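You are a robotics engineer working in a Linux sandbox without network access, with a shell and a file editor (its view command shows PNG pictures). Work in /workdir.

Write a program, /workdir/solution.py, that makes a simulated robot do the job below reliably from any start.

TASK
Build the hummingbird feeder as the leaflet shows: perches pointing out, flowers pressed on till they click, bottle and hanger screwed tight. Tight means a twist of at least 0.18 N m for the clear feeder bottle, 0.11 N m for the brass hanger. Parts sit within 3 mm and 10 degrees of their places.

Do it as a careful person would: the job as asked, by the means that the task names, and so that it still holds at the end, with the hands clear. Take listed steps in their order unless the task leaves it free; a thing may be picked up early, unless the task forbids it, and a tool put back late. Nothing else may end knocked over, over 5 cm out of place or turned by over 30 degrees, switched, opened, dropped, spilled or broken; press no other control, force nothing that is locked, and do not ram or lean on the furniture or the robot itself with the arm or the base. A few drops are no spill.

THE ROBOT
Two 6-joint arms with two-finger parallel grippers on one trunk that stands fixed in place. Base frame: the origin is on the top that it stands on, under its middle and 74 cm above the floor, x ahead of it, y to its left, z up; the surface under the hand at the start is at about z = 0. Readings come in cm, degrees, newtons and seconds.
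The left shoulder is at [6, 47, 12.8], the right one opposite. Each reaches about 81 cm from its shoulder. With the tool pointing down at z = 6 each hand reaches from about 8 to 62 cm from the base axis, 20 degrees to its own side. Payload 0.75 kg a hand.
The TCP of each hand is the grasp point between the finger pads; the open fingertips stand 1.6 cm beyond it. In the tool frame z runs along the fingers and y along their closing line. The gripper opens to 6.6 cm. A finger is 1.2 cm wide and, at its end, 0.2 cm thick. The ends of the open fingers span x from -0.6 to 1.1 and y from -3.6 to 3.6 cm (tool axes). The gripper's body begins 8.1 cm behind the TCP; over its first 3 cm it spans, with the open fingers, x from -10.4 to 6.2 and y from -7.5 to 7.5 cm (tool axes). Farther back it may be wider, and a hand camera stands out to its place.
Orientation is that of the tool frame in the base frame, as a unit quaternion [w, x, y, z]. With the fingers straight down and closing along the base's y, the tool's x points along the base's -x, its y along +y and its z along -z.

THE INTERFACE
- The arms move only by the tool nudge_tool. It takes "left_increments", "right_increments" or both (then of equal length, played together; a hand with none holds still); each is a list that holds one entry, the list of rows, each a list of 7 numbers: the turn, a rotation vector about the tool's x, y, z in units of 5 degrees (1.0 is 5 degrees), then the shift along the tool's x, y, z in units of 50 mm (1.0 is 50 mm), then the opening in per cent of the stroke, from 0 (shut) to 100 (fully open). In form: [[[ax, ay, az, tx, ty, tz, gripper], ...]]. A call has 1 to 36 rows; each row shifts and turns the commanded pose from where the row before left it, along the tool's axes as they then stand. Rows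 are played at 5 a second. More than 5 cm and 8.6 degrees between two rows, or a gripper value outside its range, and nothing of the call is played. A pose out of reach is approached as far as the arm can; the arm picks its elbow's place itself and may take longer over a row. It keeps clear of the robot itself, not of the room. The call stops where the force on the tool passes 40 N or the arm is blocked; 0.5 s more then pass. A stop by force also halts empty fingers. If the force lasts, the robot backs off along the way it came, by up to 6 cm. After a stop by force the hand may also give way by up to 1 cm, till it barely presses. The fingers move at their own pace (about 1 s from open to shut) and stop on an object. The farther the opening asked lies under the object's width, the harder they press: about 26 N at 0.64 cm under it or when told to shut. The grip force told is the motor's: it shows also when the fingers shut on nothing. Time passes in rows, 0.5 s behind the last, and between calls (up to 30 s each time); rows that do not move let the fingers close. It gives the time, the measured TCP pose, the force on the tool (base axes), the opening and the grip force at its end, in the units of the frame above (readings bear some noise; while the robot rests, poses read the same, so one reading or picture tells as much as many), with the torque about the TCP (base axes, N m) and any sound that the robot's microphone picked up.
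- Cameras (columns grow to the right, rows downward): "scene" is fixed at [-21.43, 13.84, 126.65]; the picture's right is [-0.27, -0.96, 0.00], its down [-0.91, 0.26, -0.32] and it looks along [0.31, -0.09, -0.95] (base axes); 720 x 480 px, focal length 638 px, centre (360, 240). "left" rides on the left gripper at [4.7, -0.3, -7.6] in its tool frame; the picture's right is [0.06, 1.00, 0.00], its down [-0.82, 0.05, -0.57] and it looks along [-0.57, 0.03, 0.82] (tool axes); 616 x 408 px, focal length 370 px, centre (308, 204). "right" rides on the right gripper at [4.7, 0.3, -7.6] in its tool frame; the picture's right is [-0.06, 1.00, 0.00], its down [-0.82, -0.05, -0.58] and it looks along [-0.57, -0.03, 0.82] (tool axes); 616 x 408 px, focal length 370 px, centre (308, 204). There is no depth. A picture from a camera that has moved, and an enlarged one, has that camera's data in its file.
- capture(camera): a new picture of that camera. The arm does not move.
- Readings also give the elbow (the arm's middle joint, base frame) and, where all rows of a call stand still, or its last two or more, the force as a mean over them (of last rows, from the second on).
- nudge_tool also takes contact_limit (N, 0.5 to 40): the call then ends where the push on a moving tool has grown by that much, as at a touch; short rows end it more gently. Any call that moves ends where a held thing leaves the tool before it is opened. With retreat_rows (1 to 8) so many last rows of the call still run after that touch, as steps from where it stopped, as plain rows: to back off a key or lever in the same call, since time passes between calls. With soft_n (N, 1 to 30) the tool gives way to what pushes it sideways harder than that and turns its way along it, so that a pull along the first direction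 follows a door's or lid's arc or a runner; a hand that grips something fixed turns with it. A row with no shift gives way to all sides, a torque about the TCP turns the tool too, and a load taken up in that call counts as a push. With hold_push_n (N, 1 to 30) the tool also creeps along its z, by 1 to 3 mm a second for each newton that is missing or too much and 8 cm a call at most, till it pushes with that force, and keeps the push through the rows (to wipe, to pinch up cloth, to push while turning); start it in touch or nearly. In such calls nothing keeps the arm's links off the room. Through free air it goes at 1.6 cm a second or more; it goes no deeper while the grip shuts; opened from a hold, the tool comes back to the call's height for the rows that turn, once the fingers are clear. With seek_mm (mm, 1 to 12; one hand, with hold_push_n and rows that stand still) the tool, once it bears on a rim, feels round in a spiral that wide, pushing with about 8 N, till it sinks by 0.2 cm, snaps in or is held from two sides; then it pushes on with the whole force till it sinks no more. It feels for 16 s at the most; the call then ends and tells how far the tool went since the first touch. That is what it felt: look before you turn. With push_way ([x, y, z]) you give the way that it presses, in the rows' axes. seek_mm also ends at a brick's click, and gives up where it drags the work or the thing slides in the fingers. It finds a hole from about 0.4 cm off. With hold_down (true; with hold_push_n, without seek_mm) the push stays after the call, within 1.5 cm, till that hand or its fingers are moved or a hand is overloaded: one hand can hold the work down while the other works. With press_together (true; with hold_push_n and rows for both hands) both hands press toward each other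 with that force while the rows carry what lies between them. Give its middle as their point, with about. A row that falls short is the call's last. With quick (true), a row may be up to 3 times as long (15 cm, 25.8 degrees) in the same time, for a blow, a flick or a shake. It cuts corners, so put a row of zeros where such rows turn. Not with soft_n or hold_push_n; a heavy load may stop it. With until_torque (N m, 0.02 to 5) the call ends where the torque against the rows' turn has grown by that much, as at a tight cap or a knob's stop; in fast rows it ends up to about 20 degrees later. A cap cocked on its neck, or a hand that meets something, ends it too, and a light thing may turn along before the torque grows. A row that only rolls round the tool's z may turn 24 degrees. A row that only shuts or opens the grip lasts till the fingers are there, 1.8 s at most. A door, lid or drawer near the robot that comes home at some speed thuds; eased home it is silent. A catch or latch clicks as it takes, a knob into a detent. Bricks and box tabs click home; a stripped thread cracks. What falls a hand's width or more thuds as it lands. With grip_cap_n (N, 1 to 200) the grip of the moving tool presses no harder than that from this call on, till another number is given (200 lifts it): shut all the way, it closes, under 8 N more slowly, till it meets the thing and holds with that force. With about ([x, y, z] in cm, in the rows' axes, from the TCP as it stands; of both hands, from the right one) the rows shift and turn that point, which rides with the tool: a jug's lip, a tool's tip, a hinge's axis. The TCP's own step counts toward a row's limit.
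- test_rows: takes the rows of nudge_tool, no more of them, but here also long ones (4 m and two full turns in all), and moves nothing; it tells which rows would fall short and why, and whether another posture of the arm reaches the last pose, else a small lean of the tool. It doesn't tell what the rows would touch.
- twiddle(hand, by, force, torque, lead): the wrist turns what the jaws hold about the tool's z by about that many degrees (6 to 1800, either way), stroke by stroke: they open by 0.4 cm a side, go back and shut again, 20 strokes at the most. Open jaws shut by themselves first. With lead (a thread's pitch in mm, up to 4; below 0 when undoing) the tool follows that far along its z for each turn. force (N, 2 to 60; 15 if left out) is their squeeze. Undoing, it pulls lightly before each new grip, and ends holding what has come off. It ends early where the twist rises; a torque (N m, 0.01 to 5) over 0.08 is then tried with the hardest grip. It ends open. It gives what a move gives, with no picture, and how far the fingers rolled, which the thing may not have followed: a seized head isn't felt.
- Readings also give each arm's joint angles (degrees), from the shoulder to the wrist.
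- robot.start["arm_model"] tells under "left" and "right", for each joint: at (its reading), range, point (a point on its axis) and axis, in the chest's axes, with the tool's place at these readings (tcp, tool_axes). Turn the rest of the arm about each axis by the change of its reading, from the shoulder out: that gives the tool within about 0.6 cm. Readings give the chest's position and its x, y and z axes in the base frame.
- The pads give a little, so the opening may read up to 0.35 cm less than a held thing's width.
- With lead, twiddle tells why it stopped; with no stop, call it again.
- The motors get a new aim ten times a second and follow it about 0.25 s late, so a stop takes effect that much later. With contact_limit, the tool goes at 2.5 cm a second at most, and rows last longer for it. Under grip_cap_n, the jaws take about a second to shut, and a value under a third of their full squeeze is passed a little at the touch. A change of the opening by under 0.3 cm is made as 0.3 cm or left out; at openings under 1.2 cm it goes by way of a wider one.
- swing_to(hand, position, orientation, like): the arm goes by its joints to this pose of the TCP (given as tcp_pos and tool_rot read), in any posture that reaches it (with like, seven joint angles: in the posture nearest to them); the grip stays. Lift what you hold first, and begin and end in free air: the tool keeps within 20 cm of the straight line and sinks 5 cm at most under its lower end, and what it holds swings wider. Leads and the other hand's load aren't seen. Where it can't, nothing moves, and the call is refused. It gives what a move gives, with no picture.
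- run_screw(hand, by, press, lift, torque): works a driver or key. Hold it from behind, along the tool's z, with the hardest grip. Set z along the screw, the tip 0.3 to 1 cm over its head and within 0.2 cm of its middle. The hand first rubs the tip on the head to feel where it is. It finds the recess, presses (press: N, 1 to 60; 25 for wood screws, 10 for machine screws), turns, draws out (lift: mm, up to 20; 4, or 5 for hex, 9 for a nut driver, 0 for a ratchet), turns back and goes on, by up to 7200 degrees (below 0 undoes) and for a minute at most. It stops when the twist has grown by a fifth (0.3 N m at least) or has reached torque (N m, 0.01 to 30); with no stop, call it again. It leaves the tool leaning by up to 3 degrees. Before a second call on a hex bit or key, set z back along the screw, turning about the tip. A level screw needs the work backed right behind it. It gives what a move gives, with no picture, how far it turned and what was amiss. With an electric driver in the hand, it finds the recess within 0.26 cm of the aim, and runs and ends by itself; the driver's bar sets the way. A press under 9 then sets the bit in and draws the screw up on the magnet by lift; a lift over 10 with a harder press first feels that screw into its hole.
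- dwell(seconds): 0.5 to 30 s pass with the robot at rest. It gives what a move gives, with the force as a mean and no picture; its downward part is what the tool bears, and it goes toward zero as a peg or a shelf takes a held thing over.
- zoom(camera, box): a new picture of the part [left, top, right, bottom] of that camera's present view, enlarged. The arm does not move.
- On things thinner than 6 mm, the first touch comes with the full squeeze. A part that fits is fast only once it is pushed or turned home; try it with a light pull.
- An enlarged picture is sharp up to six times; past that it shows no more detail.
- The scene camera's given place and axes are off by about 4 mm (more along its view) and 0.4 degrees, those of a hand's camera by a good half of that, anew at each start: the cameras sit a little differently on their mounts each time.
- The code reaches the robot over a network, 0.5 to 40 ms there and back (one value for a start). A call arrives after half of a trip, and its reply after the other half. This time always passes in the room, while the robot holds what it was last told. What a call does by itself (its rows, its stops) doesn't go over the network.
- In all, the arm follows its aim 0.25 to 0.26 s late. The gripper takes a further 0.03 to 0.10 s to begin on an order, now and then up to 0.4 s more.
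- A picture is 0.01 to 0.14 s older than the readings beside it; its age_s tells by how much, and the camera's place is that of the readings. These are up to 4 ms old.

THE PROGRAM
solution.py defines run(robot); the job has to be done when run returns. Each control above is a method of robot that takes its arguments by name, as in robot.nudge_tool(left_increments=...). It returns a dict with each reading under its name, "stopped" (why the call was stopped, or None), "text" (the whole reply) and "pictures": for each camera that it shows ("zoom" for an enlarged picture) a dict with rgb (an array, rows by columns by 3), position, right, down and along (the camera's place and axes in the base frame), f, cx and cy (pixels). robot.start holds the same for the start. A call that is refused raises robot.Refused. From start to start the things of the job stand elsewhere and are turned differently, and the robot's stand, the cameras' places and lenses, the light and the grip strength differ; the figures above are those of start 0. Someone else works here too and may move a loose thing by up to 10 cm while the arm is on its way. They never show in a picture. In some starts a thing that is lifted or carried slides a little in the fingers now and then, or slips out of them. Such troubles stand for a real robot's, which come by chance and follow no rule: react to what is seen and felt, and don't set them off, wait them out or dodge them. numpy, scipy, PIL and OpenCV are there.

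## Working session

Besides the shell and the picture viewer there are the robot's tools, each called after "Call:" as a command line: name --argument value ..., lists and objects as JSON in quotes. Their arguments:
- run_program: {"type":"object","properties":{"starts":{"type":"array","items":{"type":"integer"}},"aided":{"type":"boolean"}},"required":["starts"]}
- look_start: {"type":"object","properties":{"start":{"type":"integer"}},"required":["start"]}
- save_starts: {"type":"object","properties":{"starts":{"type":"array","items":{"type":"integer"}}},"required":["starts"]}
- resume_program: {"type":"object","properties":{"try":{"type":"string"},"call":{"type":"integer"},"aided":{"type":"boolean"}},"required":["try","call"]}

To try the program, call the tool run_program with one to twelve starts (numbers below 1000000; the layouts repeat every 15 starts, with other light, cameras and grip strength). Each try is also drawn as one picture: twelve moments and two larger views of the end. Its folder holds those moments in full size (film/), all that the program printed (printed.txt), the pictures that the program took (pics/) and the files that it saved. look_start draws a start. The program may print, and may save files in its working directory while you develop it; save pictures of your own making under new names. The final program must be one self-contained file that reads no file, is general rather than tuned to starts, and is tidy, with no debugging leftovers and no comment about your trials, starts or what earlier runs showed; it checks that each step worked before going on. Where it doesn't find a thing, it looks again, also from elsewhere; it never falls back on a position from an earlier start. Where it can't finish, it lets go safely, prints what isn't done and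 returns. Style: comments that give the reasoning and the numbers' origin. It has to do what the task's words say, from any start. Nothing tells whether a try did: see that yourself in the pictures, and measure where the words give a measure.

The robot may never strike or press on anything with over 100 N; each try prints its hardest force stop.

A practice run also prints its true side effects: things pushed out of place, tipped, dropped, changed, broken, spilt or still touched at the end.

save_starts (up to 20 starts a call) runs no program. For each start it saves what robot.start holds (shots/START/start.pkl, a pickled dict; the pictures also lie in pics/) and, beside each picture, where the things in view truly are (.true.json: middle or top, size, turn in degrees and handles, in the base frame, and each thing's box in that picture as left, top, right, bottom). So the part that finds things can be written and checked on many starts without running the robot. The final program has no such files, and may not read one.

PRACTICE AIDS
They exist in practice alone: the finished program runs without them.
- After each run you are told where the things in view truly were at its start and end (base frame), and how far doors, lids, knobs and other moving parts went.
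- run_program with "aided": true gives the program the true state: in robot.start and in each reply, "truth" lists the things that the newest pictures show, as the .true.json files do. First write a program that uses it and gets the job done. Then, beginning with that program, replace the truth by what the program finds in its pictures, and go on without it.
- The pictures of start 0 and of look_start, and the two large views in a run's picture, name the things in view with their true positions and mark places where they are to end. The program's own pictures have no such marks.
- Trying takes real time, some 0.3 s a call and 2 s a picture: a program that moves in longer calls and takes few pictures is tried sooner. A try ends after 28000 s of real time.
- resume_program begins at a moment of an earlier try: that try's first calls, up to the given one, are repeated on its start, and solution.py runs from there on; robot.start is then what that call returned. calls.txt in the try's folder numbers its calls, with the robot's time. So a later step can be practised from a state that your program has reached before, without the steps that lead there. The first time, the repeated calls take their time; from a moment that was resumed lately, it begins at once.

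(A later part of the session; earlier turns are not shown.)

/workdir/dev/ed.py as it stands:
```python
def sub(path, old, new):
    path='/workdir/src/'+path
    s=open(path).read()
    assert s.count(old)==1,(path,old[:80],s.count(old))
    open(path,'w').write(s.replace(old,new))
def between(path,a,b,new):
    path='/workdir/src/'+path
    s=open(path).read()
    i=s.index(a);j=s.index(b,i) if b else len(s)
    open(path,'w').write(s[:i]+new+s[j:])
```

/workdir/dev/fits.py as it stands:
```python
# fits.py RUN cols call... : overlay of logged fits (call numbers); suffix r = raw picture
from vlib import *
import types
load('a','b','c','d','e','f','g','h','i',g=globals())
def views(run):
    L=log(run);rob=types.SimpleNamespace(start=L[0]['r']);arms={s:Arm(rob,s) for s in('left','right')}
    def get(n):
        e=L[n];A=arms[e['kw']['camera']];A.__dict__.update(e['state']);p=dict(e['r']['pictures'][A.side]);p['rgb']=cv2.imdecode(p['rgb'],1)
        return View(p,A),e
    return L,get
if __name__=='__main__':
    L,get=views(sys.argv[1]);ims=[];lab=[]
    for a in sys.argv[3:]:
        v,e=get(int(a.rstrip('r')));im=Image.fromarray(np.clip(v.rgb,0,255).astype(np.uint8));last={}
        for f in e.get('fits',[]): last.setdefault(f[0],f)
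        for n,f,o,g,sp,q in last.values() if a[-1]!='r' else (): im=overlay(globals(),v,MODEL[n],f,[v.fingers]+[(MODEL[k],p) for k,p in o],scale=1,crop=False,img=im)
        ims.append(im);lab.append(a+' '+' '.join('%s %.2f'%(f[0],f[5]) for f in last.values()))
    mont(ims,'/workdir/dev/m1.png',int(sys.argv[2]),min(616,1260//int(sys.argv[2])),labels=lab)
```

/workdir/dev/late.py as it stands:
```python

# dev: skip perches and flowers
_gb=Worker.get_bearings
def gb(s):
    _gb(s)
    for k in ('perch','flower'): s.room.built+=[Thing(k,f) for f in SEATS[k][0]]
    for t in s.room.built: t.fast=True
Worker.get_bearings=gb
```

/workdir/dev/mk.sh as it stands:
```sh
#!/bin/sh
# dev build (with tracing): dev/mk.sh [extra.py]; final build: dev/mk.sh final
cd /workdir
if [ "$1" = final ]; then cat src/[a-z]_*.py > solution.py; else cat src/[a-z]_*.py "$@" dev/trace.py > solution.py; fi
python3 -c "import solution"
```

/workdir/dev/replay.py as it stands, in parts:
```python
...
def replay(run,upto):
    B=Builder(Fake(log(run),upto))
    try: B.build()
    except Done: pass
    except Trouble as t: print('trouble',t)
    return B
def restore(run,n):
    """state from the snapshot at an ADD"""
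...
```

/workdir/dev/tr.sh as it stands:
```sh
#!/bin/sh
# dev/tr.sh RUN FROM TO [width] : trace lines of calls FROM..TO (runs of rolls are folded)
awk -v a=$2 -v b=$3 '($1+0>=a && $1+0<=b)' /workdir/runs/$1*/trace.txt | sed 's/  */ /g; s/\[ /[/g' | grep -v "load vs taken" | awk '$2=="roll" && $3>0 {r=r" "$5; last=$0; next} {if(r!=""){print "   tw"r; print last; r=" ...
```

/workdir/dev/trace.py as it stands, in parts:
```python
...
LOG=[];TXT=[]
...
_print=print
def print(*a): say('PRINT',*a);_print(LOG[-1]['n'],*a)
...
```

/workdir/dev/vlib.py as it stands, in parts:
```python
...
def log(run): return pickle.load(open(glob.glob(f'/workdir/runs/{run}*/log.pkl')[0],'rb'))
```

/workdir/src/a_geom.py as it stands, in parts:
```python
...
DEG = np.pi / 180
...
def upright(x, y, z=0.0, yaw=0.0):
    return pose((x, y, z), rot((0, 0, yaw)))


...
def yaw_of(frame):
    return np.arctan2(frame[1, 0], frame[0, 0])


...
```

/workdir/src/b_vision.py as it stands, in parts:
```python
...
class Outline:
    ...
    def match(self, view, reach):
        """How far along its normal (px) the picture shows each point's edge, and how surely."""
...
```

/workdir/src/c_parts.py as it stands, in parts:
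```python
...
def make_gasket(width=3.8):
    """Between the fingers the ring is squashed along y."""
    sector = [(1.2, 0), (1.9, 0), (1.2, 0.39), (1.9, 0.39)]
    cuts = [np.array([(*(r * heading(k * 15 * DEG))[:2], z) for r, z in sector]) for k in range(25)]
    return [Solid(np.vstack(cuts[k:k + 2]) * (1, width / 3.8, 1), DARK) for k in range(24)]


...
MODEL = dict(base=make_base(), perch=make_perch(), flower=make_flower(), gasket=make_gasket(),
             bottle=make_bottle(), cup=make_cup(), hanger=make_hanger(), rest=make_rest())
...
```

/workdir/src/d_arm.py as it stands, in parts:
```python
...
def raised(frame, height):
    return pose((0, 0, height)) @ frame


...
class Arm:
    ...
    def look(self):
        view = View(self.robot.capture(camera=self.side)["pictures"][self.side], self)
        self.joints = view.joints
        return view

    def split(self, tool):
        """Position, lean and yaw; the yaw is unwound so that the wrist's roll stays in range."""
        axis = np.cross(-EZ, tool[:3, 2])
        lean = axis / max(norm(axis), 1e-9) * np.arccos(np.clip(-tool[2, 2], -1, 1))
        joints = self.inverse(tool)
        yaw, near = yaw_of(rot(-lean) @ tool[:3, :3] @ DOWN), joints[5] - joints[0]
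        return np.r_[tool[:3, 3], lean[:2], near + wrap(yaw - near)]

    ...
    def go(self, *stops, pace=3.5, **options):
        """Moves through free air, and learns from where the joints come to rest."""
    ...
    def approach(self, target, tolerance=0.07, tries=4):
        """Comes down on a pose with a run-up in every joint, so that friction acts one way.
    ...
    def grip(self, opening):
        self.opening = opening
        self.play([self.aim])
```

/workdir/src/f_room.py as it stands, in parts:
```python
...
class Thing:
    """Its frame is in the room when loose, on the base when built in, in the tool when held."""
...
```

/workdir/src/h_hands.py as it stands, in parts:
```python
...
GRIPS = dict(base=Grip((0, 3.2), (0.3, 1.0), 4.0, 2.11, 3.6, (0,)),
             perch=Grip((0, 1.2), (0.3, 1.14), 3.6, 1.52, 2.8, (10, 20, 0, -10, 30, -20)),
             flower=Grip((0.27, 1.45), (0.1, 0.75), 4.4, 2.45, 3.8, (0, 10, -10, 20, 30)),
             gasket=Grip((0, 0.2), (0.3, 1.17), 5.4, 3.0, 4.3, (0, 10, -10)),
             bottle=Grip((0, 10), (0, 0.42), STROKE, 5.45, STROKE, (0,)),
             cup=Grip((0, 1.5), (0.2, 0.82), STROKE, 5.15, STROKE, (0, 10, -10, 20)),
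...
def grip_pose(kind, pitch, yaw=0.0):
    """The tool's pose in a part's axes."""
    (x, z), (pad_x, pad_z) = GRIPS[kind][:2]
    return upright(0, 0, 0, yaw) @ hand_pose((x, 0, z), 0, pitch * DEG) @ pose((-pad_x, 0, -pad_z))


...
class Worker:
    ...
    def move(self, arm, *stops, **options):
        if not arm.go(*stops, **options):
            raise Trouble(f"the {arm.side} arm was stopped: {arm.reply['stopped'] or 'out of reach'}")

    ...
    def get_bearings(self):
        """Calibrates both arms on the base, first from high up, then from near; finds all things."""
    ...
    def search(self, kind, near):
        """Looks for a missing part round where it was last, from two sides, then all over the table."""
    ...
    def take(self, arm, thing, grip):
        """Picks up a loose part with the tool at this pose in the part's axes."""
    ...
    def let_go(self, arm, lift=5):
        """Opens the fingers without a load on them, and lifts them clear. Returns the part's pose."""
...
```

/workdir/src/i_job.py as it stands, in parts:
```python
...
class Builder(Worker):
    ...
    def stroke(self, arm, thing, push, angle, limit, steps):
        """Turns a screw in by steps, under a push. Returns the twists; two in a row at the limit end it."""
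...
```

Call:
run_program --starts '[1,7,8,13]'

```text
start 1: the program ran to its end; ended at 1339 s after 894 calls; force stops 0; side effects: none; picture: runs/024_start1/film.png
truly, at the start (base frame, cm): feeder base middle [17.4, 4.5, 2.0], turned -60.0 degrees; green perch middle [16.7, 22.0, 0.8], turned -88.0 degrees; green perch middle [18.1, 29.4, 0.8], turned -83.0 degrees; green perch middle [10.8, 31.7, 0.8], turned -89.0 degrees; green perch middle [32.6, 16.9, 0.8], turned -71.0 degrees; green perch middle [33.7, 25.4, 0.8], turned -117.0 degrees; black gasket middle [-0.2, -15.4, 2.0], turned -108.0 degrees; red ant guard cup middle [22.5, -24.5, 1.0], turned -104.0 degrees; yellow flower middle [-1.3, 21.5, 0.8], turned -71.0 degrees; yellow flower middle [3.4, 24.3, 0.8], turned -89.0 degrees; yellow flower middle [2.0, 30.3, 0.8], turned -81.0 degrees; yellow flower middle [3.0, 14.4, 0.8], turned -91.0 degrees; yellow flower middle [9.9, 22.9, 0.8], turned -88.0 degrees; clear feeder bottle middle [30.0, -15.7, 7.1], turned -67.0 degrees; leaflet middle [48.8, -11.6, 13.3], turned -92.0 degrees; gasket rest middle [-0.2, -15.4, 0.9], turned -108.0 degrees
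truly, at the end (base frame, cm): feeder base middle [18.8, -4.9, 2.0], turned -66.0 degrees; green perch middle [13.5, 1.8, 1.6], turned 132.0 degrees; green perch middle [20.1, -13.3, 1.6], turned -84.0 degrees; green perch middle [23.7, 2.7, 1.6], turned 60.0 degrees; green perch middle [27.7, -6.5, 1.6], turned -12.0 degrees; green perch middle [11.3, -8.2, 1.6], turned -156.0 degrees; red ant guard cup middle [19.3, -4.7, 14.8], turned -86.0 degrees; yellow flower middle [21.6, -0.7, 3.0], turned 77.0 degrees; yellow flower middle [15.0, -6.5, 3.0], turned -138.0 degrees; yellow flower middle [23.8, -5.7, 3.0], turned 6.0 degrees; yellow flower middle [19.7, -9.3, 3.0], turned -66.0 degrees; yellow flower middle [16.2, -1.2, 3.0], turned 150.0 degrees; clear feeder bottle middle [19.3, -4.7, 9.7], turned -59.0 degrees; brass hanger middle [19.3, -4.7, 17.9], turned -93.0 degrees
315 the gasket is not seen in the fingers
335 the gasket is no longer where it was
347 the gasket is not seen in the fingers
367 the gasket is no longer where it was
579 the base is no longer where it was
641 the base is no longer where it was
752 the hanger is not on its seat
792 no hanger is to be found
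826 no hanger is to be found
860 no hanger is to be found
894 no hanger is to be found
Traceback (most recent call last):
  File "solution.py", line 1635, in run
    try: _run(Spy(robot))
         ~~~~^^^^^^^^^^^^
  File "solution.py", line 1567, in run
    Builder(robot).build()
    ~~~~~~~~~~~~~~~~~~~~^^
  File "solution.py", line 1562, in build
    raise Trouble(f"the {kind} could not be built in")
<run_path>.Trouble: the hanger could not be built in

start 7: the program ran to its end; ended at 1431 s after 1105 calls; force stops 0; side effects: none; picture: runs/024_start7/film.png
truly, at the start (base frame, cm): feeder base middle [14.1, -0.4, 2.0], turned -87.0 degrees; green perch middle [15.9, 19.8, 0.8], turned -106.0 degrees; green perch middle [19.9, 29.9, 0.8], turned -54.0 degrees; green perch middle [26.7, 38.8, 0.8], turned -71.0 degrees; green perch middle [23.3, 21.2, 0.8], turned -68.0 degrees; green perch middle [32.7, 22.7, 0.8], turned -128.0 degrees; black gasket middle [2.0, -16.6, 2.0], turned -103.0 degrees; red ant guard cup middle [16.6, -28.0, 1.0], turned -95.0 degrees; yellow flower middle [5.7, 12.5, 0.8], turned -56.0 degrees; yellow flower middle [12.2, 13.8, 0.8], turned -65.0 degrees; yellow flower middle [-0.6, 29.7, 0.8], turned -78.0 degrees; yellow flower middle [-1.7, 17.2, 0.8], turned -120.0 degrees; yellow flower middle [5.2, 18.2, 0.8], turned -114.0 degrees; clear feeder bottle middle [14.4, -18.7, 7.1], turned -76.0 degrees; brass hanger middle [-2.6, -24.1, 2.1], turned -96.0 degrees; leaflet middle [40.0, -6.6, 13.3], turned -91.0 degrees
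truly, at the end (base frame, cm): feeder base middle [16.1, -6.4, 2.0], turned -88.0 degrees; green perch middle [23.8, -11.3, 1.6], turned -34.0 degrees; green perch middle [13.7, 1.8, 1.6], turned 110.0 degrees; green perch middle [14.2, -14.7, 1.6], turned -106.0 degrees; green perch middle [23.5, -1.1, 1.6], turned 38.0 degrees; green perch middle [8.0, -6.6, 1.6], turned -178.0 degrees; red ant guard cup middle [16.6, -6.4, 14.8], turned -78.0 degrees; yellow flower middle [15.4, -10.8, 3.0], turned -16.0 degrees; yellow flower middle [15.1, -2.0, 3.0], turned 128.0 degrees; yellow flower middle [20.5, -9.0, 3.0], turned -16.0 degrees; yellow flower middle [20.3, -3.6, 3.0], turned 56.0 degrees; yellow flower middle [12.0, -6.5, 3.0], turned -159.0 degrees; clear feeder bottle middle [16.7, -6.4, 9.7], turned -63.0 degrees; brass hanger middle [16.7, -6.4, 17.9], turned -77.0 degrees
816 the hanger does not get tight
1076 the hanger does not get tight

start 8: the program ran to its end; ended at 395 s after 227 calls; force stops 0; side effects: none; picture: runs/024_start8/film.png
truly, at the start (base frame, cm): feeder base middle [15.5, -2.8, 2.0], turned 87.0 degrees; green perch middle [3.7, -12.3, 0.8], turned 93.0 degrees; green perch middle [11.2, -28.6, 0.8], turned 95.0 degrees; green perch middle [17.5, -38.0, 0.8], turned 105.0 degrees; green perch middle [6.8, -19.7, 0.8], turned 120.0 degrees; green perch middle [4.4, -32.5, 0.8], turned 98.0 degrees; black gasket middle [25.7, 15.6, 2.0], turned 100.0 degrees; red ant guard cup middle [20.9, 31.7, 1.0], turned 105.0 degrees; yellow flower middle [27.8, -15.4, 0.8], turned 81.0 degrees; yellow flower middle [31.4, -25.7, 0.8], turned 87.0 degrees; yellow flower middle [32.2, -20.2, 0.8], turned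 95.0 degrees; yellow flower middle [17.7, -15.7, 0.8], turned 106.0 degrees; yellow flower middle [19.4, -24.4, 0.8], turned 105.0 degrees; clear feeder bottle middle [14.8, 18.3, 7.1], turned 86.0 degrees; brass hanger middle [27.4, 29.6, 2.1], turned 97.0 degrees; gasket rest middle [25.7, 15.6, 0.9], turned 100.0 degrees
truly, at the end (base frame, cm): feeder base middle [18.1, -3.9, 2.0], turned -16.0 degrees; green perch middle [15.2, 4.7, 1.6], turned 110.0 degrees; green perch middle [15.8, -11.7, 1.6], turned -106.0 degrees; green perch middle [17.5, -38.0, 0.8], turned 105.0 degrees; green perch middle [25.0, 2.0, 1.6], turned 38.0 degrees; green perch middle [9.6, -3.7, 1.6], turned -177.0 degrees; black gasket middle [25.7, 15.6, 2.0], turned 100.0 degrees; red ant guard cup middle [20.9, 31.7, 1.0], turned 105.0 degrees; yellow flower middle [27.8, -15.4, 0.8], turned 81.0 degrees; yellow flower middle [31.4, -25.7, 0.8], turned 87.0 degrees; yellow flower middle [32.2, -20.2, 0.8], turned 95.0 degrees; yellow flower middle [17.5, -15.9, 0.8], turned 110.0 degrees; yellow flower middle [19.4, -24.4, 0.8], turned 105.0 degrees; clear feeder bottle middle [14.8, 18.3, 7.1], turned 86.0 degrees; brass hanger middle [27.4, 29.6, 2.1], turned 97.0 degrees; gasket rest middle [25.7, 15.6, 0.9], turned 100.0 degrees
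173 the right arm was stopped: out of reach
179 the right arm was stopped: out of reach
185 the right arm was stopped: out of reach
191 the right arm was stopped: out of reach
197 the right arm was stopped: out of reach
203 the right arm was stopped: out of reach
209 the right arm was stopped: out of reach
215 the right arm was stopped: out of reach
221 the right arm was stopped: out of reach
227 the right arm was stopped: out of reach
Traceback (most recent call last):
  File "solution.py", line 1635, in run
    try: _run(Spy(robot))
         ~~~~^^^^^^^^^^^^
  File "solution.py", line 1567, in run
    Builder(robot).build()
    ~~~~~~~~~~~~~~~~~~~~^^
  File "solution.py", line 1562, in build
    raise Trouble(f"the {kind} could not be built in")
<run_path>.Trouble: the perch could not be built in

start 13: the program ran to its end; ended at 183 s after 115 calls; force stops 0; side effects: none; picture: runs/024_start13/film.png
truly, at the start (base frame, cm): feeder base middle [14.4, 5.9, 2.0], turned -89.0 degrees; green perch middle [27.1, 17.0, 0.8], turned -89.0 degrees; green perch middle [26.8, 34.3, 0.8], turned -72.0 degrees; clear feeder bottle middle [18.3, -7.9, 7.1], turned -91.0 degrees
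truly, at the end (base frame, cm): feeder base middle [14.4, 5.9, 2.0], turned -89.0 degrees; green perch middle [16.9, 20.7, 0.8], turned -99.0 degrees; black gasket middle [8.1, -8.1, 2.0], turned -81.0 degrees; red ant guard cup middle [13.9, -26.6, 1.0], turned -78.0 degrees; yellow flower middle [2.3, 10.1, 0.8], turned -122.0 degrees; yellow flower middle [-0.2, 25.5, 0.8], turned -104.0 degrees; yellow flower middle [7.3, 20.6, 0.8], turned -104.0 degrees; clear feeder bottle middle [18.3, -7.9, 7.1], turned -91.0 degrees; brass hanger middle [-1.9, -24.4, 2.1], turned -129.0 degrees; gasket rest middle [8.1, -8.1, 0.9], turned -81.0 degrees; leaflet middle [45.4, 3.5, 13.3], turned -100.0 degrees
45 the bottle is out of reach
50 the bottle is out of reach
55 the bottle is out of reach
60 the bottle is out of reach
65 the bottle is out of reach
70 the bottle is out of reach
75 the bottle is out of reach
80 the bottle is out of reach
85 the bottle is out of reach
90 the bottle is out of reach
95 the bottle is out of reach
100 the bottle is out of reach
105 the bottle is out of reach
110 the bottle is out of reach
115 the bottle is out of reach
Traceback (most recent call last):
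  File "solution.py", line 1635, in run
    try: _run(Spy(robot))
         ~~~~^^^^^^^^^^^^
  File "solution.py", line 1567, in run
    Builder(robot).build()
    ~~~~~~~~~~~~~~~~~~~~^^
  File "solution.py", line 1562, in build
    raise Trouble(f"the {kind} could not be built in")
<run_path>.Trouble: the perch could not be built in
```

```bash
cd /workdir
dev/tr.sh 024_start7 440 700 130 | grep -v "travel\|find\|grip\|approach\|miss\| roll " | awk '{print}' | cut -c1-110 | head -120
```

```text
442 fit base q0.51 [-1.4 -0.5 -0. 0. -0. 0. ]
442 fit base q0.42 [-1.4 -0.3 -0. 0. -0. -0.1]
442 fit base q0.61 [-1.5 0.2 0. 0. -0. 3.4]
442 fit base q0.79 [-1.5 0.7 -0. 0. -0. -0.1]
442 fit base q0.69 [-1.3 0.9 0.1 0. -0. -0.9]
442 fit base q0.49 [-1. 1.1 0.2 0. -0. 0.1]
442 fit bottle q0.88 [0.2 0.1 2.5 -0.1 -0.1 -0. ]
446 lean 6 p[17.6 -3.9 13.1] e[-0.3 -0.2 -1.2] F[-1.4 -2.48 6.8 ] w5.44
   tw .12 .07 .10 .11
455 fit base q0.62 [-0.7 0.2 -0. -0. 0. 0.4]
455 fit base q0.69 [-0.8 0.3 0.1 -0. 0. -0. ]
455 fit base q0.71 [-0.7 0.6 -0. -0. 0. 0. ]
455 fit base q0.92 [-0.6 0.8 -0.1 -0. 0. -0.4]
455 fit base q0.83 [-0.4 0.7 0.1 -0. 0. -0.2]
455 fit base q0.61 [-0.2 0.6 0.1 0. 0. 0.3]
455 fit bottle q0.88 [0.3 -0.1 1.7 -0.1 -0.1 0. ]
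460 lean 26 p[17.6 -4.1 13.2] e[-0.2 -0.9 0.6] F[0.41 3.74 25.7 ] w5.44
   tw .07 .09 .09 .08 .09 .08 .11 .12 .10 .06 .13 .09
477 fit base q0.47 [-0.5 -0.4 -0. 0. 0. 0.3]
477 fit base q0.51 [-0.8 -0. 0. 0. -0. 0.1]
477 fit base q0.79 [-0.8 0.2 0. 0. -0. 0.3]
477 fit base q0.87 [-0.8 0.4 0. 0. -0. 0. ]
477 fit base q0.63 [-0.6 0.5 0.1 0. -0. -0.2]
477 fit base q0.54 [-0.5 0.5 0.2 0. -0. -0. ]
477 fit bottle q0.85 [0. 0.1 1.4 -0. -0. -0. ]
481 lean 26 p[17.6 -4.1 13.1] e[0. 0.1 -0.2] F[-0.29 1.12 22.92] w5.48
   tw .13 .11 .13 .11 .11 .15 .13 .13 .11 .09 .05 .12
498 fit base q0.52 [0.1 0.5 0. 0. -0. 0.3]
498 fit base q0.43 [0.2 0.3 0.1 0. -0. -0.2]
498 fit base q0.58 [0.3 0.3 0. 0. -0. 0.2]
498 fit base q0.76 [0.4 0.4 -0. 0. -0. 0. ]
498 fit base q0.70 [0.4 0.4 -0.1 0. -0. 1.1]
498 fit base q0.56 [0.5 0.1 0.1 0. -0. 0.1]
498 fit bottle q0.85 [0.2 0. 1.1 -0.1 -0.1 -0. ]
502 lean 6 p[17.6 -4.1 13.1] e[0.5 -0.6 -0.3] F[0.15 0.72 9.66] w5.44
   tw .12 .11
509 fit base q0.40 [-0.5 -0.9 -0.1 0. -0. 0.1]
509 fit base q0.40 [-0.5 -0.9 -0.1 0. -0. 0.2]
509 fit base q0.58 [-0.7 -0.7 -0.1 0. -0. -0.1]
509 fit base q0.88 [-0.9 -0.5 -0.1 0. -0. -0.1]
509 fit base q0.60 [-0.9 -0.4 -0. 0. -0. -0.2]
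509 fit base q0.45 [-1. -0.2 -0. -0. -0. 1.1]
509 fit bottle q0.82 [-0.3 0.1 0.8 -0.1 0. -0. ]
513 lean 26 p[17.7 -4.2 13.1] e[0.7 -0.6 -0.2] F[-0.36 2.15 23.45] w5.48
   tw .07 .09 .10 .07 .13 .14 .13 .13 .06 .12 .09 .11
530 fit base q0.51 [-0.1 -0.3 -0.1 -0. 0. 0.2]
530 fit base q0.66 [-0.1 -0.3 -0.1 -0. 0. 0.2]
530 fit base q0.68 [-0.2 -0.2 -0.2 -0. 0. 0.8]
530 fit base q0.78 [-0.2 -0.4 -0.1 -0. 0. 0.2]
530 fit base q0.63 [-0.2 -0.1 -0. -0. 0. -0.2]
530 fit base q0.48 [-0.2 -0.2 0.1 0. 0. 0.3]
530 fit bottle q0.85 [0.3 -0.1 0.2 -0.1 -0.1 0. ]
534 lean 26 p[17.6 -4.2 13. ] e[-0.3 -0.8 -0.6] F[-0.44 0.94 23.79] w5.44
   tw .08 .15 .24 .42
542 fit base q0.54 [-1.4 -0.1 0.1 -0. 0. -0.3]
542 fit base q0.45 [-1.4 0.1 0.1 -0. 0. 1.2]
542 fit base q0.45 [-1.4 0.5 0.1 -0. 0. -0.1]
542 fit base q0.82 [-1.3 0.7 0. -0. -0. -0.2]
542 fit base q0.58 [-1.1 0.9 0.1 -0. 0. -4.5]
542 fit base q0.44 [-0.8 1.2 0. -0. -0. 0. ]
542 fit bottle q0.83 [0.3 -0.2 0.5 -0.2 -0.2 0. ]
542 ADD cup cpu 65
542 TAKE cup right [16.89 -27.95] pitch 0
544 fit cup q0.91 [-1.5 -0.3 -2.9 0. 0.1 0. ]
549 fit cup q0.85 [0.3 0. 0.6 0.1 0.3 -0. ]
549 fit cup q0.84 [0.3 0. 0.7 0.1 0.4 -0. ]
551 fit cup q0.70 [0.5 0.1 0.4 0.2 0.1 -0. ]
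551 fit cup q0.72 [0.4 0.1 0.6 0.3 0.3 0. ]
551 fit feeder q0.68 [0.4 0. 0.1 0. 0. -1.1]
551 fit feeder q0.66 [0.3 0. 0.1 0.1 0. 0.1]
551 fit feeder q0.72 [0.3 -0.1 -0. 0.1 0. -1.8]
551 fit feeder q0.82 [0.3 -0.2 -0. 0.1 0. -0.4]
551 fit feeder q0.77 [0.3 -0.2 0. 0.1 -0. 0.8]
551 fit feeder q0.70 [0.2 -0.3 0.1 0.1 -0. -0.4]
555 fit cup q0.68 [0.5 0.1 0.4 0.2 0. -0. ]
555 fit cup q0.68 [0.4 0.1 0.5 0.2 0.2 -0. ]
555 fit feeder q0.56 [-0.9 0.2 0.1 -0. -0. -0.4]
555 fit feeder q0.58 [-0.8 0.4 0. 0. -0. 0.2]
555 fit feeder q0.65 [-0.7 0.6 0. 0. -0. 0.7]
555 fit feeder q0.76 [-0.6 0.7 0. 0. -0. -2.8]
555 fit feeder q0.69 [-0.4 0.8 0. 0. -0. 0.3]
555 fit feeder q0.57 [-0.3 0.9 0.1 -0. 0. -0.5]
560 fit cup q0.71 [0.5 0.1 0.4 0.2 0.1 0. ]
560 fit cup q0.71 [0.4 0.1 0.5 0.2 0.2 0. ]
560 fit feeder q0.64 [0.5 0.1 -0.1 -0.1 0.1 0.4]
560 fit feeder q0.61 [0.5 0. -0.1 -0. 0.1 0.2]
560 fit feeder q0.68 [0.4 -0.1 -0.2 -0. 0.1 0.6]
560 fit feeder q0.72 [0.4 -0.2 -0.2 -0. 0.1 2.3]
560 fit feeder q0.74 [0.3 -0.3 -0.2 0. 0.1 -0.1]
560 fit feeder q0.66 [0.3 -0.4 -0.2 0. 0.1 0.4]
561 lean 0 p[17.7 -4.1 18.4] e[0.3 -0.2 -1.2] F[0.8 3.7 3.6] w5.28
562 lean 4 p[17.7 -4. 15.8] e[0.4 0.5 -2.4] F[-1.12 -2.76 4.03] w5.28
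566 fit feeder q0.55 [-0.4 0.1 -0. 0. -0. -0. ]
566 fit feeder q0.68 [-0.4 0.2 -0. 0. -0. 0.9]
566 fit feeder q0.74 [-0.4 0.2 -0.1 0. -0.1 1.4]
566 fit feeder q0.74 [-0.3 0.3 -0. 0. -0. 0.1]
566 fit feeder q0.59 [-0.3 0.4 0. -0. -0. -0.1]
566 fit feeder q0.61 [-0.2 0.4 -0. -0. -0. -0.3]
566 fit cup q0.81 [0.5 0.4 -2.4 0.1 0.6 0. ]
566 ADD hanger cpu 71
566 TAKE hanger right [-2.42 -24.18] pitch 0
568 fit hanger q0.94 [0.8 -1.1 -0.2 0. -0. 0.3]
574 fit hanger q0.86 [0.5 0. 0.4 0.4 0.8 1. ]
574 fit hanger q0.79 [0.1 0. 0.8 -0.1 0.8 0.1]
576 fit hanger q0.77 [0.4 0. 0.4 0.3 0.9 0.9]
576 fit hanger q0.75 [-0.1 0.1 1. 0.3 0.8 0.7]
576 fit feeder q0.56 [0.8 -0.1 0. 0.1 0. 0. ]
576 fit feeder q0.67 [1.7 0.3 0.1 0. 0. -0.2]
576 fit feeder q0.76 [1.7 -0.1 0.1 0. 0. -0.1]
576 fit feeder q0.82 [0.3 -0.4 -0. 0.1 -0. 1.6]
576 fit feeder q0.61 [0.2 -0.5 -0. 0.1 -0. -3.2]
576 fit feeder q0.61 [0.3 -0.8 -0.1 0.1 -0.1 0.1]
581 fit hanger q0.62 [0.6 0. 0.2 0.3 0.8 0.9]
581 fit hanger q0.63 [0.2 0.1 0.6 0.4 1. 0.9]
581 fit feeder q0.64 [-0.2 -0.1 0.1 0. -0. 1.6]
581 fit feeder q0.59 [0.2 -0.1 0.1 0.1 0. -0.7]
581 fit feeder q0.63 [-0.2 0. -0. 0.1 -0. -0.2]
581 fit feeder q0.88 [-0.2 0. -0. 0. -0.1 0. ]
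581 fit feeder q0.62 [0.1 -0.1 -0.1 0.1 -0. -0.3]
581 fit feeder q0.61 [0.1 -0.3 -0.1 0.1 -0.1 0.3]
```

```bash
cd /workdir; cat > dev/tr.py <<'EOF'
import sys,re,glob
run,a,b=sys.argv[1],int(sys.argv[2]),int(sys.argv[3]);pat=sys.argv[4] if len(sys.argv)>4 else '.'
out=[];tw=[]
for l in open(glob.glob('/workdir/runs/%s*/trace.txt'%run)[0]):
    m=re.match(r'(\d+) +(.*)',l)
    if not m or not a<=int(m[1])<=b or 'load vs' in l: continue
    n,t=m[1],re.sub(r' +',' ',m[2]).replace('[ ','[').replace('-0. ','0 ').replace('-0.]','0]').replace(' 0. ',' 0 ').replace('0.','.')if not m[2].startswith(('tra','app','lean','roll','TAKE','find')) else re.sub(r' +',' ',m[2]).replace('[ ','[')
    if t.startswith('roll') and not t.startswith('roll -'):
        w=t.split();v='%d'%round(float(w[3])*100)
        if out and out[-1][1].startswith('tw'): out[-1][1]+=' '+v
        else: out.append([n,'tw(%s) %s'%(w[1],v)])
        continue
    if t.startswith('fit') and out and out[-1][0]==n and out[-1][1].split(' q')[0]==t.split(' q')[0]:
        q=lambda s:float(s.split(' q')[1].split()[0])
        if q(t)>q(out[-1][1])+(.06 if 'base' not in t and 'feeder' not in t else 0): out[-1][1]=t
        continue
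    out.append([n,t])
for n,t in out:
    if re.search(pat,t): print(n,t[:150])
EOF
printf '#!/bin/sh\nexec python3 /workdir/dev/tr.py "$@"\n' > dev/tr.sh; dev/tr.sh 024_start7 380 440 '^tw|lean'; dev/tr.sh 024_start7 581 1105 '^tw|lean|PRINT' | sed 's/p\[.*F\[/F[/' | paste - - | cut -c1-170
```

```text
380 tw(20) 10
389 lean 20 p[17.7 -3.5 13.4] e[0.6 0.3 -0.9] F[-1.2 -3.03 17.11] w5.44
390 tw(4) 9 6 6 9 9 11 6 9 11 9 10 7
410 lean 6 p[17.7 -3.7 13.4] e[0.9 0.1 -0.3] F[-0.06 1.23 11.39] w5.44
411 tw(20) 11 8 9 9 10 9
425 lean 23 p[17.7 -3.8 13.2] e[1.1 -0.3 -0.6] F[0.48 3.02 21.31] w5.48
426 tw(4) 8 12 10 11 6 10 5 10 10 12 6 8
592 lean 0 F[1.3 3.1 3.8] w2.32	593 lean 6 F[0.72 4.99 11.88] w2.32
594 tw(20) 11 12	604 lean 15 F[0.93 4.06 17.01] w2.28
605 tw(4) 12 10 11 10 12 12 10 8 7 13 10 11	625 lean 18 F[0.52 3.82 17.87] w2.32
626 tw(4) 10 12 13 11 10 10 12 12 12 12 12 8	646 lean 6 F[0.67 5.22 12.05] w2.32
647 tw(20) 16	656 lean 21 F[0.05 1.57 21.26] w2.32
657 tw(4) 13 13 12 11 14 14 14 10 9 14 13 12	677 lean 24 F[-1.92 -3.59 19.77] w2.32
678 tw(4) 16 13 16 16 14 13 11 12 12 13 11 12	698 lean 26 F[-1.01 -1.1 20.05] w2.32
699 tw(4) 13 11 11 14 13 16 11 11 13 13 14 9	719 lean 6 F[0.96 5.32 12.15] w2.28
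720 tw(20) 13 14	732 lean 26 F[0.03 1.62 22.45] w2.28
733 tw(4) 14 14 14 14 14 15 14 13 12 13 12 12	753 lean 26 F[-0.74 0.24 21.06] w2.28
754 tw(4) 11 12 14 11 11 14 15 16 10 12 13 15	774 lean 26 F[-1.16 -3.75 20.36] w2.28
775 tw(4) 14 15 12 15 14 14 14 15 13 13 15 12	795 lean 26 F[0.23 2.21 22.4 ] w2.28
796 tw(4) 14 15 13 14 13 16 13 14 15 11 13 14	816 PRINT the hanger does not get tight
827 lean 6 F[0.82 5.48 12.76] w2.32	828 tw(20) 17
837 lean 15 F[0.03 2.89 16.63] w2.32	838 tw(4) 11 16 15 12 12 14 10 13 18 13 16 16
860 lean 18 F[0.53 1.48 16.98] w2.32	861 tw(4) 12 14 14 12 13 12 14 11 14 16 14 14
881 lean 21 F[0.22 2.53 23.91] w2.28	882 tw(4) 10 12 16 10 12 13 14 14 14 16 9 12
902 lean 24 F[0.76 4.49 21.32] w2.28	903 tw(4) 11 13 18 14 10 10 14 10 13 14 13 16
923 lean 26 F[0.61 5.34 22.87] w2.32	924 tw(4) 15 15 10 12 15 11 13 12 12 12 11 15
945 lean 26 F[0.34 0.37 21.1 ] w2.32	946 tw(4) 18 12 12 13 13 16 15 12 12 16 14 13
968 lean 26 F[-0.71 -4.18 20.57] w2.28	969 tw(4) 16 16 16 13 14 16 15 17 14 14 18 15
991 lean 26 F[-1.24 -1.31 20.39] w2.28	992 tw(4) 16 16 14 11 14 16 17 14 16 14 15 14
1012 lean 26 F[-0.13 0.22 20.97] w2.28	1013 tw(4) 14 17 17 14 14 15 13 15 16 17 12 14
1033 lean 26 F[1.2 4.93 24.14] w2.28	1034 tw(4) 14 13 15 15 15 15 19 14 16 12 16 18
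1056 lean 26 F[1.19 4.99 24.25] w2.32	1057 tw(4) 16 16 17 16 20 13 16 14 16 14 18 13
1076 PRINT the hanger does not get tight	1088 lean 6 F[-0.56 -1.07 7.43] w2.28
1089 tw(20) 18	1098 lean 15 F[0.4 2.5 16.91] w2.32
1099 tw(4) 22 25	
```

```bash
cd /workdir; dev/tr.sh 024_start1 305 352 'fit|grip|appr|!!|TAKE|lean' | cut -c1-120;  dev/tr.sh 024_start1 560 760 'fit|PRINT|^tw' | cut -c1-90 | paste - - | cut -c1-170; cd dev; python fits.py 024_start1 3 315 347 579 641 752 335
```

```text
305 grip 3.6 w 3.58 .0
307 fit base q.94 [.6 .1 -.2 .1 -.1 .2]
307 TAKE gasket right [-0.4 -15.24] pitch 0
310 fit gasket q.83 [.2 0 -.4 0 . 0 ]
312 approach x1 p[-0.7 -15.1 3.2] e[-0.2 0.3 0.4] F[-0.7 0.8 4.9] w5.40
313 grip 3.0 w 2.66 2.1
315 fit held gasket q.23 [-4.9 -.2 -7. 0 -4.5 0 ]
318 fit held gasket q.11 [-2. .2 0 0 -.1 0 ]
320 fit base q.93 [-.2 -.6 0 0 0 -.1]
323 lean 2 p[14.3 -19.9 1.7] e[-0.6 0.6 2.9] F[-2.78 -8.7 25.8 ] w3.11
325 grip 4.3 w 4.32 .0
327 grip 4.3 w 4.32 .1
330 fit base q.98 [.3 .3 .2 0 0 .1]
330 TAKE gasket right [13.94 -19.93] pitch 0
332 fit gasket q.00 [. 0 . 0 . 0]
337 grip 6.6 w 6.61 .1
340 fit base q.99 [-.1 .1 .1 0 0 0 ]
340 TAKE gasket right [-0.35 -15.26] pitch 0
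342 fit gasket q.83 [.5 -.2 -.5 0 . 0 ]
344 approach x1 p[-0.6 -15.1 3.1] e[0.8 -0.2 0.2] F[0.1 1.9 3.4] w5.40
345 grip 3.0 w 3.06 1.8
347 fit held gasket q.26 [-7.4 .2 -4.8 -.1 -5.4 0 ]
350 fit held gasket q.15 [-2. -.1 -.7 0 1.9 0 ]
352 fit base q.93 [.1 -.1 -.1 0 0 -.2]
561 fit feeder q.88 [.9 -.3 0 0 -.1 -.2]	561 fit hanger q.64 [.3 .8 2.7 .1 -.1 .3]
566 tw(20) 8 4 8 8 9 6 9 10 7	579 fit feeder q.55 [-5.1 -2.8 .2 0 0 -.2]
579 PRINT the base is no longer where it was	584 fit feeder q.67 [-5.7 -1.1 0 . 0 -1.7]
586 fit feeder q.92 [.1 .4 0 . -.1 -.3]	586 fit hanger q.70 [.1 .7 2.7 -.1 -.2 1.7]
591 tw(20) 11 6 8 8 7 10 10	602 fit feeder q.74 [.5 -.1 .1 .1 -.1 2.4]
602 fit hanger q.69 [.6 .2 2.4 .1 0 -4.7]	607 tw(4) 12 10 8 8 9 14 10 8 8 8 7 8
623 fit feeder q.96 [1.5 1.3 0 0 0 .1]	623 fit hanger q.68 [.1 .8 1.6 -.1 -.2 2.1]
630 tw(20) 12 8 9 9 8 11 10	641 fit feeder q.40 [-7.5 -2.5 -.1 0 0 -.4]
641 PRINT the base is no longer where it was	646 fit feeder q.65 [-5. -5.2 -.1 0 0 -2.6]
648 fit feeder q.90 [-.3 .2 .2 0 0 .2]	648 fit hanger q.69 [.8 .7 2. .1 .1 .1]
653 tw(20) 12 14	659 fit feeder q.88 [.6 1.3 0 0 0 -.4]
659 fit hanger q.68 [. .8 1.1 -.1 -.2 2. ]	664 tw(4) 13 12 8 12 13 13 9 11 11 10 11 7
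680 fit feeder q.79 [.9 -1.5 0 0 0 2.9]	680 fit hanger q.65 [.3 -.6 1.3 .1 -.1 -4.5]
686 tw(20) 11 7 11 8 12 10	696 fit feeder q.98 [.9 .6 0 0 0 -.1]
696 fit hanger q.65 [-.1 .8 .9 0 -.2 .6]	701 tw(4) 12 9 5 10 11 10 10 6 11 9 7 9
717 fit feeder q.92 [1.4 -1. -.2 0 0 .4]	717 fit hanger q.79 [.1 -.8 .4 .3 0 -2.3]
722 tw(20) 9 10 8 12 12	731 fit feeder q.71 [1.2 .6 .1 0 . .1]
731 fit hanger q.53 [-.2 .6 .3 -.1 -.1 1.5]	736 tw(4) 7 10 12 8 12 10 9 9 11 10 10 10
752 fit feeder q.91 [1.2 -.4 -.1 .1 0 -1.5]	752 fit hanger q.40 [.5 -.5 .4 0 .1 -1.5]
752 PRINT the hanger is not on its seat	757 fit feeder q.78 [0 1. .2 .1 0 -1.1]
```

View /workdir/dev/m1.png

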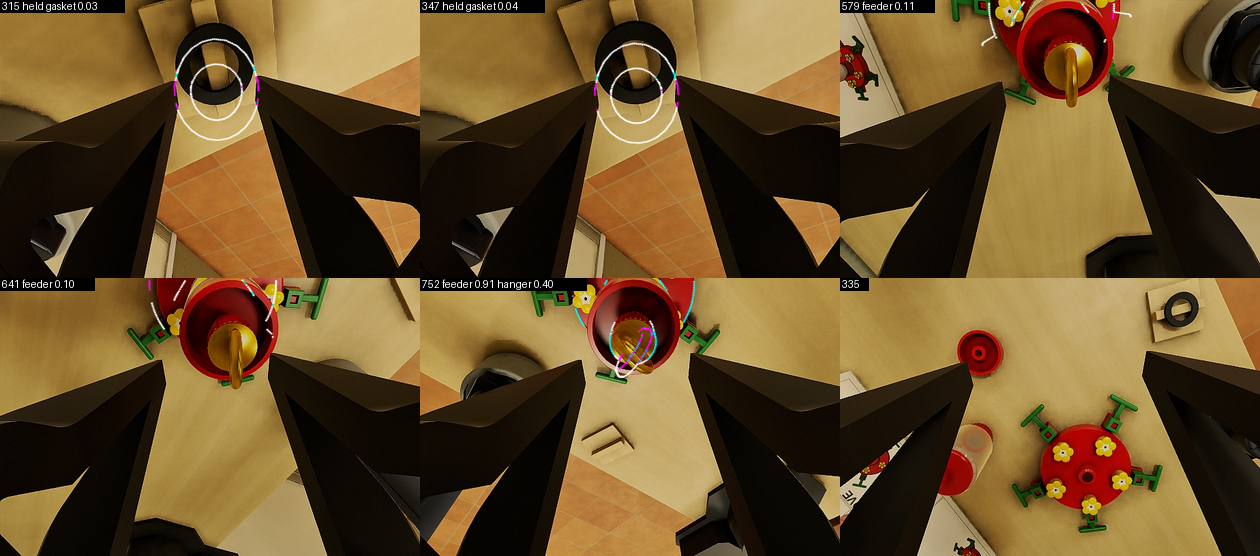

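```bash
cd /workdir; dev/tr.sh 024_start8 45 176 'SHIFT|TAKE|!!|PRINT|lean 0|travel' | cut -c1-140 | tail -32; cd dev; cat > t2.py <<'EOF'
from replay import *
L=log('024_start1')
for n in (313,314,345,346,376,377,378): 
    r=L[n]['r'];print(n,L[n]['call'],r.get('right_gripper_width'),r.get('right_grasp_force'))
B=replay('024_start13',45);R=B.room
print(R.base.frame[:2,3],R.leaflet[:2,3],yaw_of(R.leaflet)/DEG,[(t.kind,t.frame[:2,3].round(1)) for t in R.loose],R.rest.frame[:2,3])
EOF
python t2.py
```

```text
46 travel right p[14.4 0.1 12.1] e[-0.3 0.4 0.9] F[-1.2 -16.7 -3.3] w6.59 yaw 142
48 travel right p[16.5 -3.5 12.3] e[-0. -0.2 0.5] F[2.5 13.1 -0.3] w6.59 yaw 209
49 SHIFT BASE [29.96 1.53 0 . 0 . ] [17.76 -2.93]
50 travel right p[15. -2.7 9.2] e[1. -0.3 0.2] F[-1.4 -11.7 -1.6] w3.99 yaw 72
60 TAKE perch right [4.08 -33.86] pitch 10
61 travel right p[4.4 -33.2 7.3] e[3.6 2.1 0.7] F[-0.4 6.7 -0.1] w3.59 yaw 98
69 travel right p[19.2 -10.5 6.6] e[-4.4 1.6 -2.8] F[-4. -8.3 0.5] w1.47 yaw -76
76 lean 0 p[19.8 -10.6 3.9] e[1.2 -0.1 0.5] F[0.9 2.3 4.4] w1.47
81 TAKE perch right [10.91 -29.87] pitch 10
82 travel right p[11.1 -29.4 7.5] e[2.2 0. 2.7] F[1.9 6.8 -1.6] w3.57 yaw 94
89 travel right p[25.4 -3.7 6.6] e[-1.2 -0.5 -3.5] F[-7.1 -11.5 -0.7] w1.47 yaw -3
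99 lean 0 p[25.6 -3.7 3.9] e[0.2 -1.3 -0.6] F[2.4 2.4 2.4] w1.47
104 TAKE perch right [3.5 -13.58] pitch -10
105 travel right p[3.5 -13.4 7.7] e[0. 1. 3.] F[-1.1 9.4 -1.7] w3.57 yaw 93
113 travel right p[11.7 -7.1 6.9] e[0.4 0.9 -0.7] F[-2.8 -10.2 -1. ] w1.47 yaw 213
120 lean 0 p[11.7 -7.2 4. ] e[0.2 -0.2 0.5] F[-0.9 0.4 5.2] w1.47
125 TAKE perch right [7.17 -20.83] pitch -10
126 travel right p[7.1 -21. 7.4] e[-0. -2.4 0.7] F[1.3 8.3 -0.3] w3.57 yaw 120
133 travel right p[11.9 1.2 6.9] e[-2.2 -2.4 -1.1] F[-3. -10.9 -0.4] w1.47 yaw 141
154 lean 0 p[12. 1.3 4.5] e[-0.2 1.7 4.6] F[0.2 -0.1 10.8] w1.47
160 SHIFT BASE [. 0 . 0 0 -105.01] [17.93 -3.54]
161 travel right p[17.7 -3.4 9.1] e[-0.6 -0.7 -1.3] F[3.6 12.4 -0.9] w3.99 yaw 134
172 TAKE perch right [17.32 -39.38] pitch 20
173 !! None right hand out of reach, approached as far as the arm can: row 15 (row 15: the arm would meet the robot's body; short by .4 cm a
173 PRINT the right arm was stopped: out of reach
313 nudge_tool 2.66 2.1
314 nudge_tool 3.01 0.1
345 nudge_tool 3.06 1.8
346 nudge_tool 2.99 0.1
376 nudge_tool 5.4 0.0
377 nudge_tool 2.81 1.3
378 nudge_tool 2.9 1.3
the bottle is out of reach
[14.88  5.72] [35.75  5.35] -10.000000000000002 [('perch', array([27. , 18.1])), ('perch', array([18. , 36.9])), ('perch', array([17.1, 21.8])), ('perch', array([26.4, 35.3])), ('perch', array([17.9, 30.3])), ('flower', array([ 3.5, 33.6])), ('flower', array([ 7.6, 26.4])), ('flower', array([-0.2, 25.5])), ('flower', array([2.3, 9.9])), ('flower', array([ 7.3, 20.5])), ('gasket', array([ 8. , -8.3])), ('bottle', array([18.2, -8. ])), ('cup', array([ 13.8, -26.5])), ('hanger', array([ -2.1, -24.5]))] [ 8.06 -8.31]
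```

```bash
cd /workdir/dev; cat > xg.py <<'EOF'

def build(s):
    s.get_bearings();R=s.room;A=s.arms[1];home=[t for t in R.loose if t.kind=='gasket'][0].frame.copy();out=[]
    for w,deep in [(w,d) for d in (.25,.6) for w in (3.0,2.6,2.2)]*2:
        GRIPS['gasket']=GRIPS['gasket']._replace(width=w,on_pad=(.3,1.42-deep));MODEL['held gasket']=make_gasket(w)
        T=[t for t in R.loose if t.kind=='gasket']
        if not T: T=[Thing('gasket',home.copy())];R.loose+=T
        t=T[0];t.frame=upright(*t.frame[:3,3],yaw_of(R.rest.frame));g=grip_pose('gasket',0)
        try: s.take(A,t,g)
        except Trouble as e: out.append('w%.1f d%.2f %s'%(w,deep,str(e)[:40]));A.load=None;A.grip(5.4);A.go(raised(A.hand,4));continue
        f0=LOG[-2]['r']['right_grasp_force'];f1=A.reply['right_grasp_force']
        s.move(A,raised(A.goal,4),pace=3.5);A.look();f2=A.reply['right_grasp_force']
        out.append('w%.1f d%.2f F %.1f %.1f %.1f w%.2f'%(w,deep,f0,f1,f2,A.width))
        s.move(A,raised(t.frame@g,1));A.approach(raised(t.frame@g,.05),.1,2);s.let_go(A);R.loose.append(t)
    _print(' | '.join(out))
Builder.build=build
EOF
cd ..; dev/mk.sh dev/xg.py
```

```text
(no output)
```

Call:
run_program --starts '[1,3]'

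```text
start 1: the program ran to its end; ended at 276 s after 193 calls; force stops 0; side effects: none; picture: runs/025_start1/film.png
truly, at the start (base frame, cm): feeder base middle [17.4, 4.5, 2.0], turned -60.0 degrees; green perch middle [16.7, 22.0, 0.8], turned -88.0 degrees; green perch middle [18.1, 29.4, 0.8], turned -83.0 degrees; green perch middle [10.8, 31.7, 0.8], turned -89.0 degrees; green perch middle [32.6, 16.9, 0.8], turned -71.0 degrees; green perch middle [33.7, 25.4, 0.8], turned -117.0 degrees; black gasket middle [-0.2, -15.4, 2.0], turned -108.0 degrees; red ant guard cup middle [22.5, -24.5, 1.0], turned -104.0 degrees; yellow flower middle [-1.3, 21.5, 0.8], turned -71.0 degrees; yellow flower middle [3.4, 24.3, 0.8], turned -89.0 degrees; yellow flower middle [2.0, 30.3, 0.8], turned -81.0 degrees; yellow flower middle [3.0, 14.4, 0.8], turned -91.0 degrees; yellow flower middle [9.9, 22.9, 0.8], turned -88.0 degrees; clear feeder bottle middle [30.0, -15.7, 7.1], turned -67.0 degrees; leaflet middle [48.8, -11.6, 13.3], turned -92.0 degrees; gasket rest middle [-0.2, -15.4, 0.9], turned -108.0 degrees
truly, at the end (base frame, cm): feeder base middle [17.4, 4.5, 2.0], turned -60.0 degrees; green perch middle [16.7, 22.0, 0.8], turned -88.0 degrees; green perch middle [18.1, 29.4, 0.8], turned -83.0 degrees; green perch middle [10.8, 31.7, 0.8], turned -89.0 degrees; green perch middle [32.6, 16.9, 0.8], turned -71.0 degrees; green perch middle [33.7, 25.4, 0.8], turned -117.0 degrees; black gasket middle [-0.4, -15.7, 2.0], turned -118.0 degrees; red ant guard cup middle [22.5, -24.5, 1.0], turned -104.0 degrees; yellow flower middle [-1.3, 21.5, 0.8], turned -71.0 degrees; yellow flower middle [3.4, 24.3, 0.8], turned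 -89.0 degrees; yellow flower middle [2.0, 30.3, 0.8], turned -81.0 degrees; yellow flower middle [3.0, 14.4, 0.8], turned -91.0 degrees; yellow flower middle [9.9, 22.9, 0.8], turned -88.0 degrees; clear feeder bottle middle [30.0, -15.7, 7.1], turned -67.0 degrees; gasket rest middle [-0.1, -15.8, 0.9], turned -109.0 degrees
w3.0 d0.25 the fingers missed the gasket | w2.6 d0.25 F 4.1 3.8 4.3 w2.48 | w2.2 d0.25 F 8.2 8.1 7.9 w2.14 | w3.0 d0.60 F 2.5 2.3 1.7 w2.84 | w2.6 d0.60 F 3.2 3.4 2.9 w2.61 | w2.2 d0.60 the right arm was stopped: stopped in ro | w3.0 d0.25 F 1.6 1.4 1.3 w3.02 | w2.6 d0.25 F 3.3 4.0 3.4 w2.54 | w2.2 d0.25 F 7.6 8.2 8.0 w2.14 | w3.0 d0.60 F 1.9 2.4 1.8 w2.88 | w2.6 d0.60 F 2.6 2.4 3.0 w2.66 | w2.2 d0.60 F 5.3 5.4 5.5 w2.32

start 3: the program ran to its end; ended at 285 s after 200 calls; force stops 0; side effects: none; picture: runs/025_start3/film.png
truly, at the start (base frame, cm): feeder base middle [17.4, 5.7, 2.0], turned -114.0 degrees; green perch middle [21.0, 21.4, 0.8], turned -98.0 degrees; green perch middle [18.1, 29.5, 0.8], turned -88.0 degrees; green perch middle [25.4, 36.8, 0.8], turned -59.0 degrees; green perch middle [31.8, 21.6, 0.8], turned -95.0 degrees; green perch middle [30.2, 28.7, 0.8], turned -86.0 degrees; black gasket middle [3.3, -18.2, 2.0], turned -69.0 degrees; red ant guard cup middle [14.7, -30.7, 1.0], turned -95.0 degrees; yellow flower middle [3.2, 9.0, 0.8], turned -104.0 degrees; yellow flower middle [3.7, 19.7, 0.8], turned -94.0 degrees; yellow flower middle [-0.6, 24.9, 0.8], turned -67.0 degrees; yellow flower middle [11.4, 19.9, 0.8], turned -82.0 degrees; yellow flower middle [10.5, 28.7, 0.8], turned -116.0 degrees; clear feeder bottle middle [20.3, -20.0, 7.1], turned -68.0 degrees; brass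 hanger middle [6.8, -30.2, 2.1], turned -98.0 degrees; leaflet middle [51.5, -7.1, 13.3], turned -88.0 degrees
truly, at the end (base frame, cm): feeder base middle [17.4, 5.7, 2.0], turned -114.0 degrees; green perch middle [21.0, 21.4, 0.8], turned -98.0 degrees; green perch middle [18.1, 29.5, 0.8], turned -88.0 degrees; green perch middle [25.4, 36.8, 0.8], turned -59.0 degrees; green perch middle [31.8, 21.6, 0.8], turned -95.0 degrees; green perch middle [30.2, 28.7, 0.8], turned -86.0 degrees; black gasket middle [3.1, -19.7, 2.0], turned -84.0 degrees; red ant guard cup middle [14.7, -30.7, 1.0], turned -95.0 degrees; yellow flower middle [3.2, 9.0, 0.8], turned -104.0 degrees; yellow flower middle [3.7, 19.7, 0.8], turned -94.0 degrees; yellow flower middle [-0.6, 24.9, 0.8], turned -67.0 degrees; yellow flower middle [11.4, 19.9, 0.8], turned -82.0 degrees; yellow flower middle [10.5, 28.7, 0.8], turned -116.0 degrees; clear feeder bottle middle [20.3, -20.0, 7.1], turned -68.0 degrees; brass hanger middle [6.8, -30.2, 2.1], turned -98.0 degrees; gasket rest middle [3.6, -19.0, 0.9], turned -70.0 degrees
w3.0 d0.25 F 0.1 1.6 1.5 w3.04 | w2.6 d0.25 F 3.7 3.2 4.0 w2.54 | w2.2 d0.25 F 5.1 6.4 5.4 w2.29 | w3.0 d0.60 F 1.6 1.9 1.6 w2.86 | w2.6 d0.60 F 2.7 2.9 2.7 w2.66 | w2.2 d0.60 the right arm was stopped: stopped in ro | w3.0 d0.25 F 2.7 1.7 1.7 w2.86 | w2.6 d0.25 F 2.9 2.5 2.9 w2.66 | w2.2 d0.25 F 7.5 7.7 7.5 w2.16 | w3.0 d0.60 F 0.0 1.7 1.7 w2.92 | w2.6 d0.60 F 4.1 3.8 3.5 w2.51 | w2.2 d0.60 F 4.7 5.5 5.1 w2.29
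```

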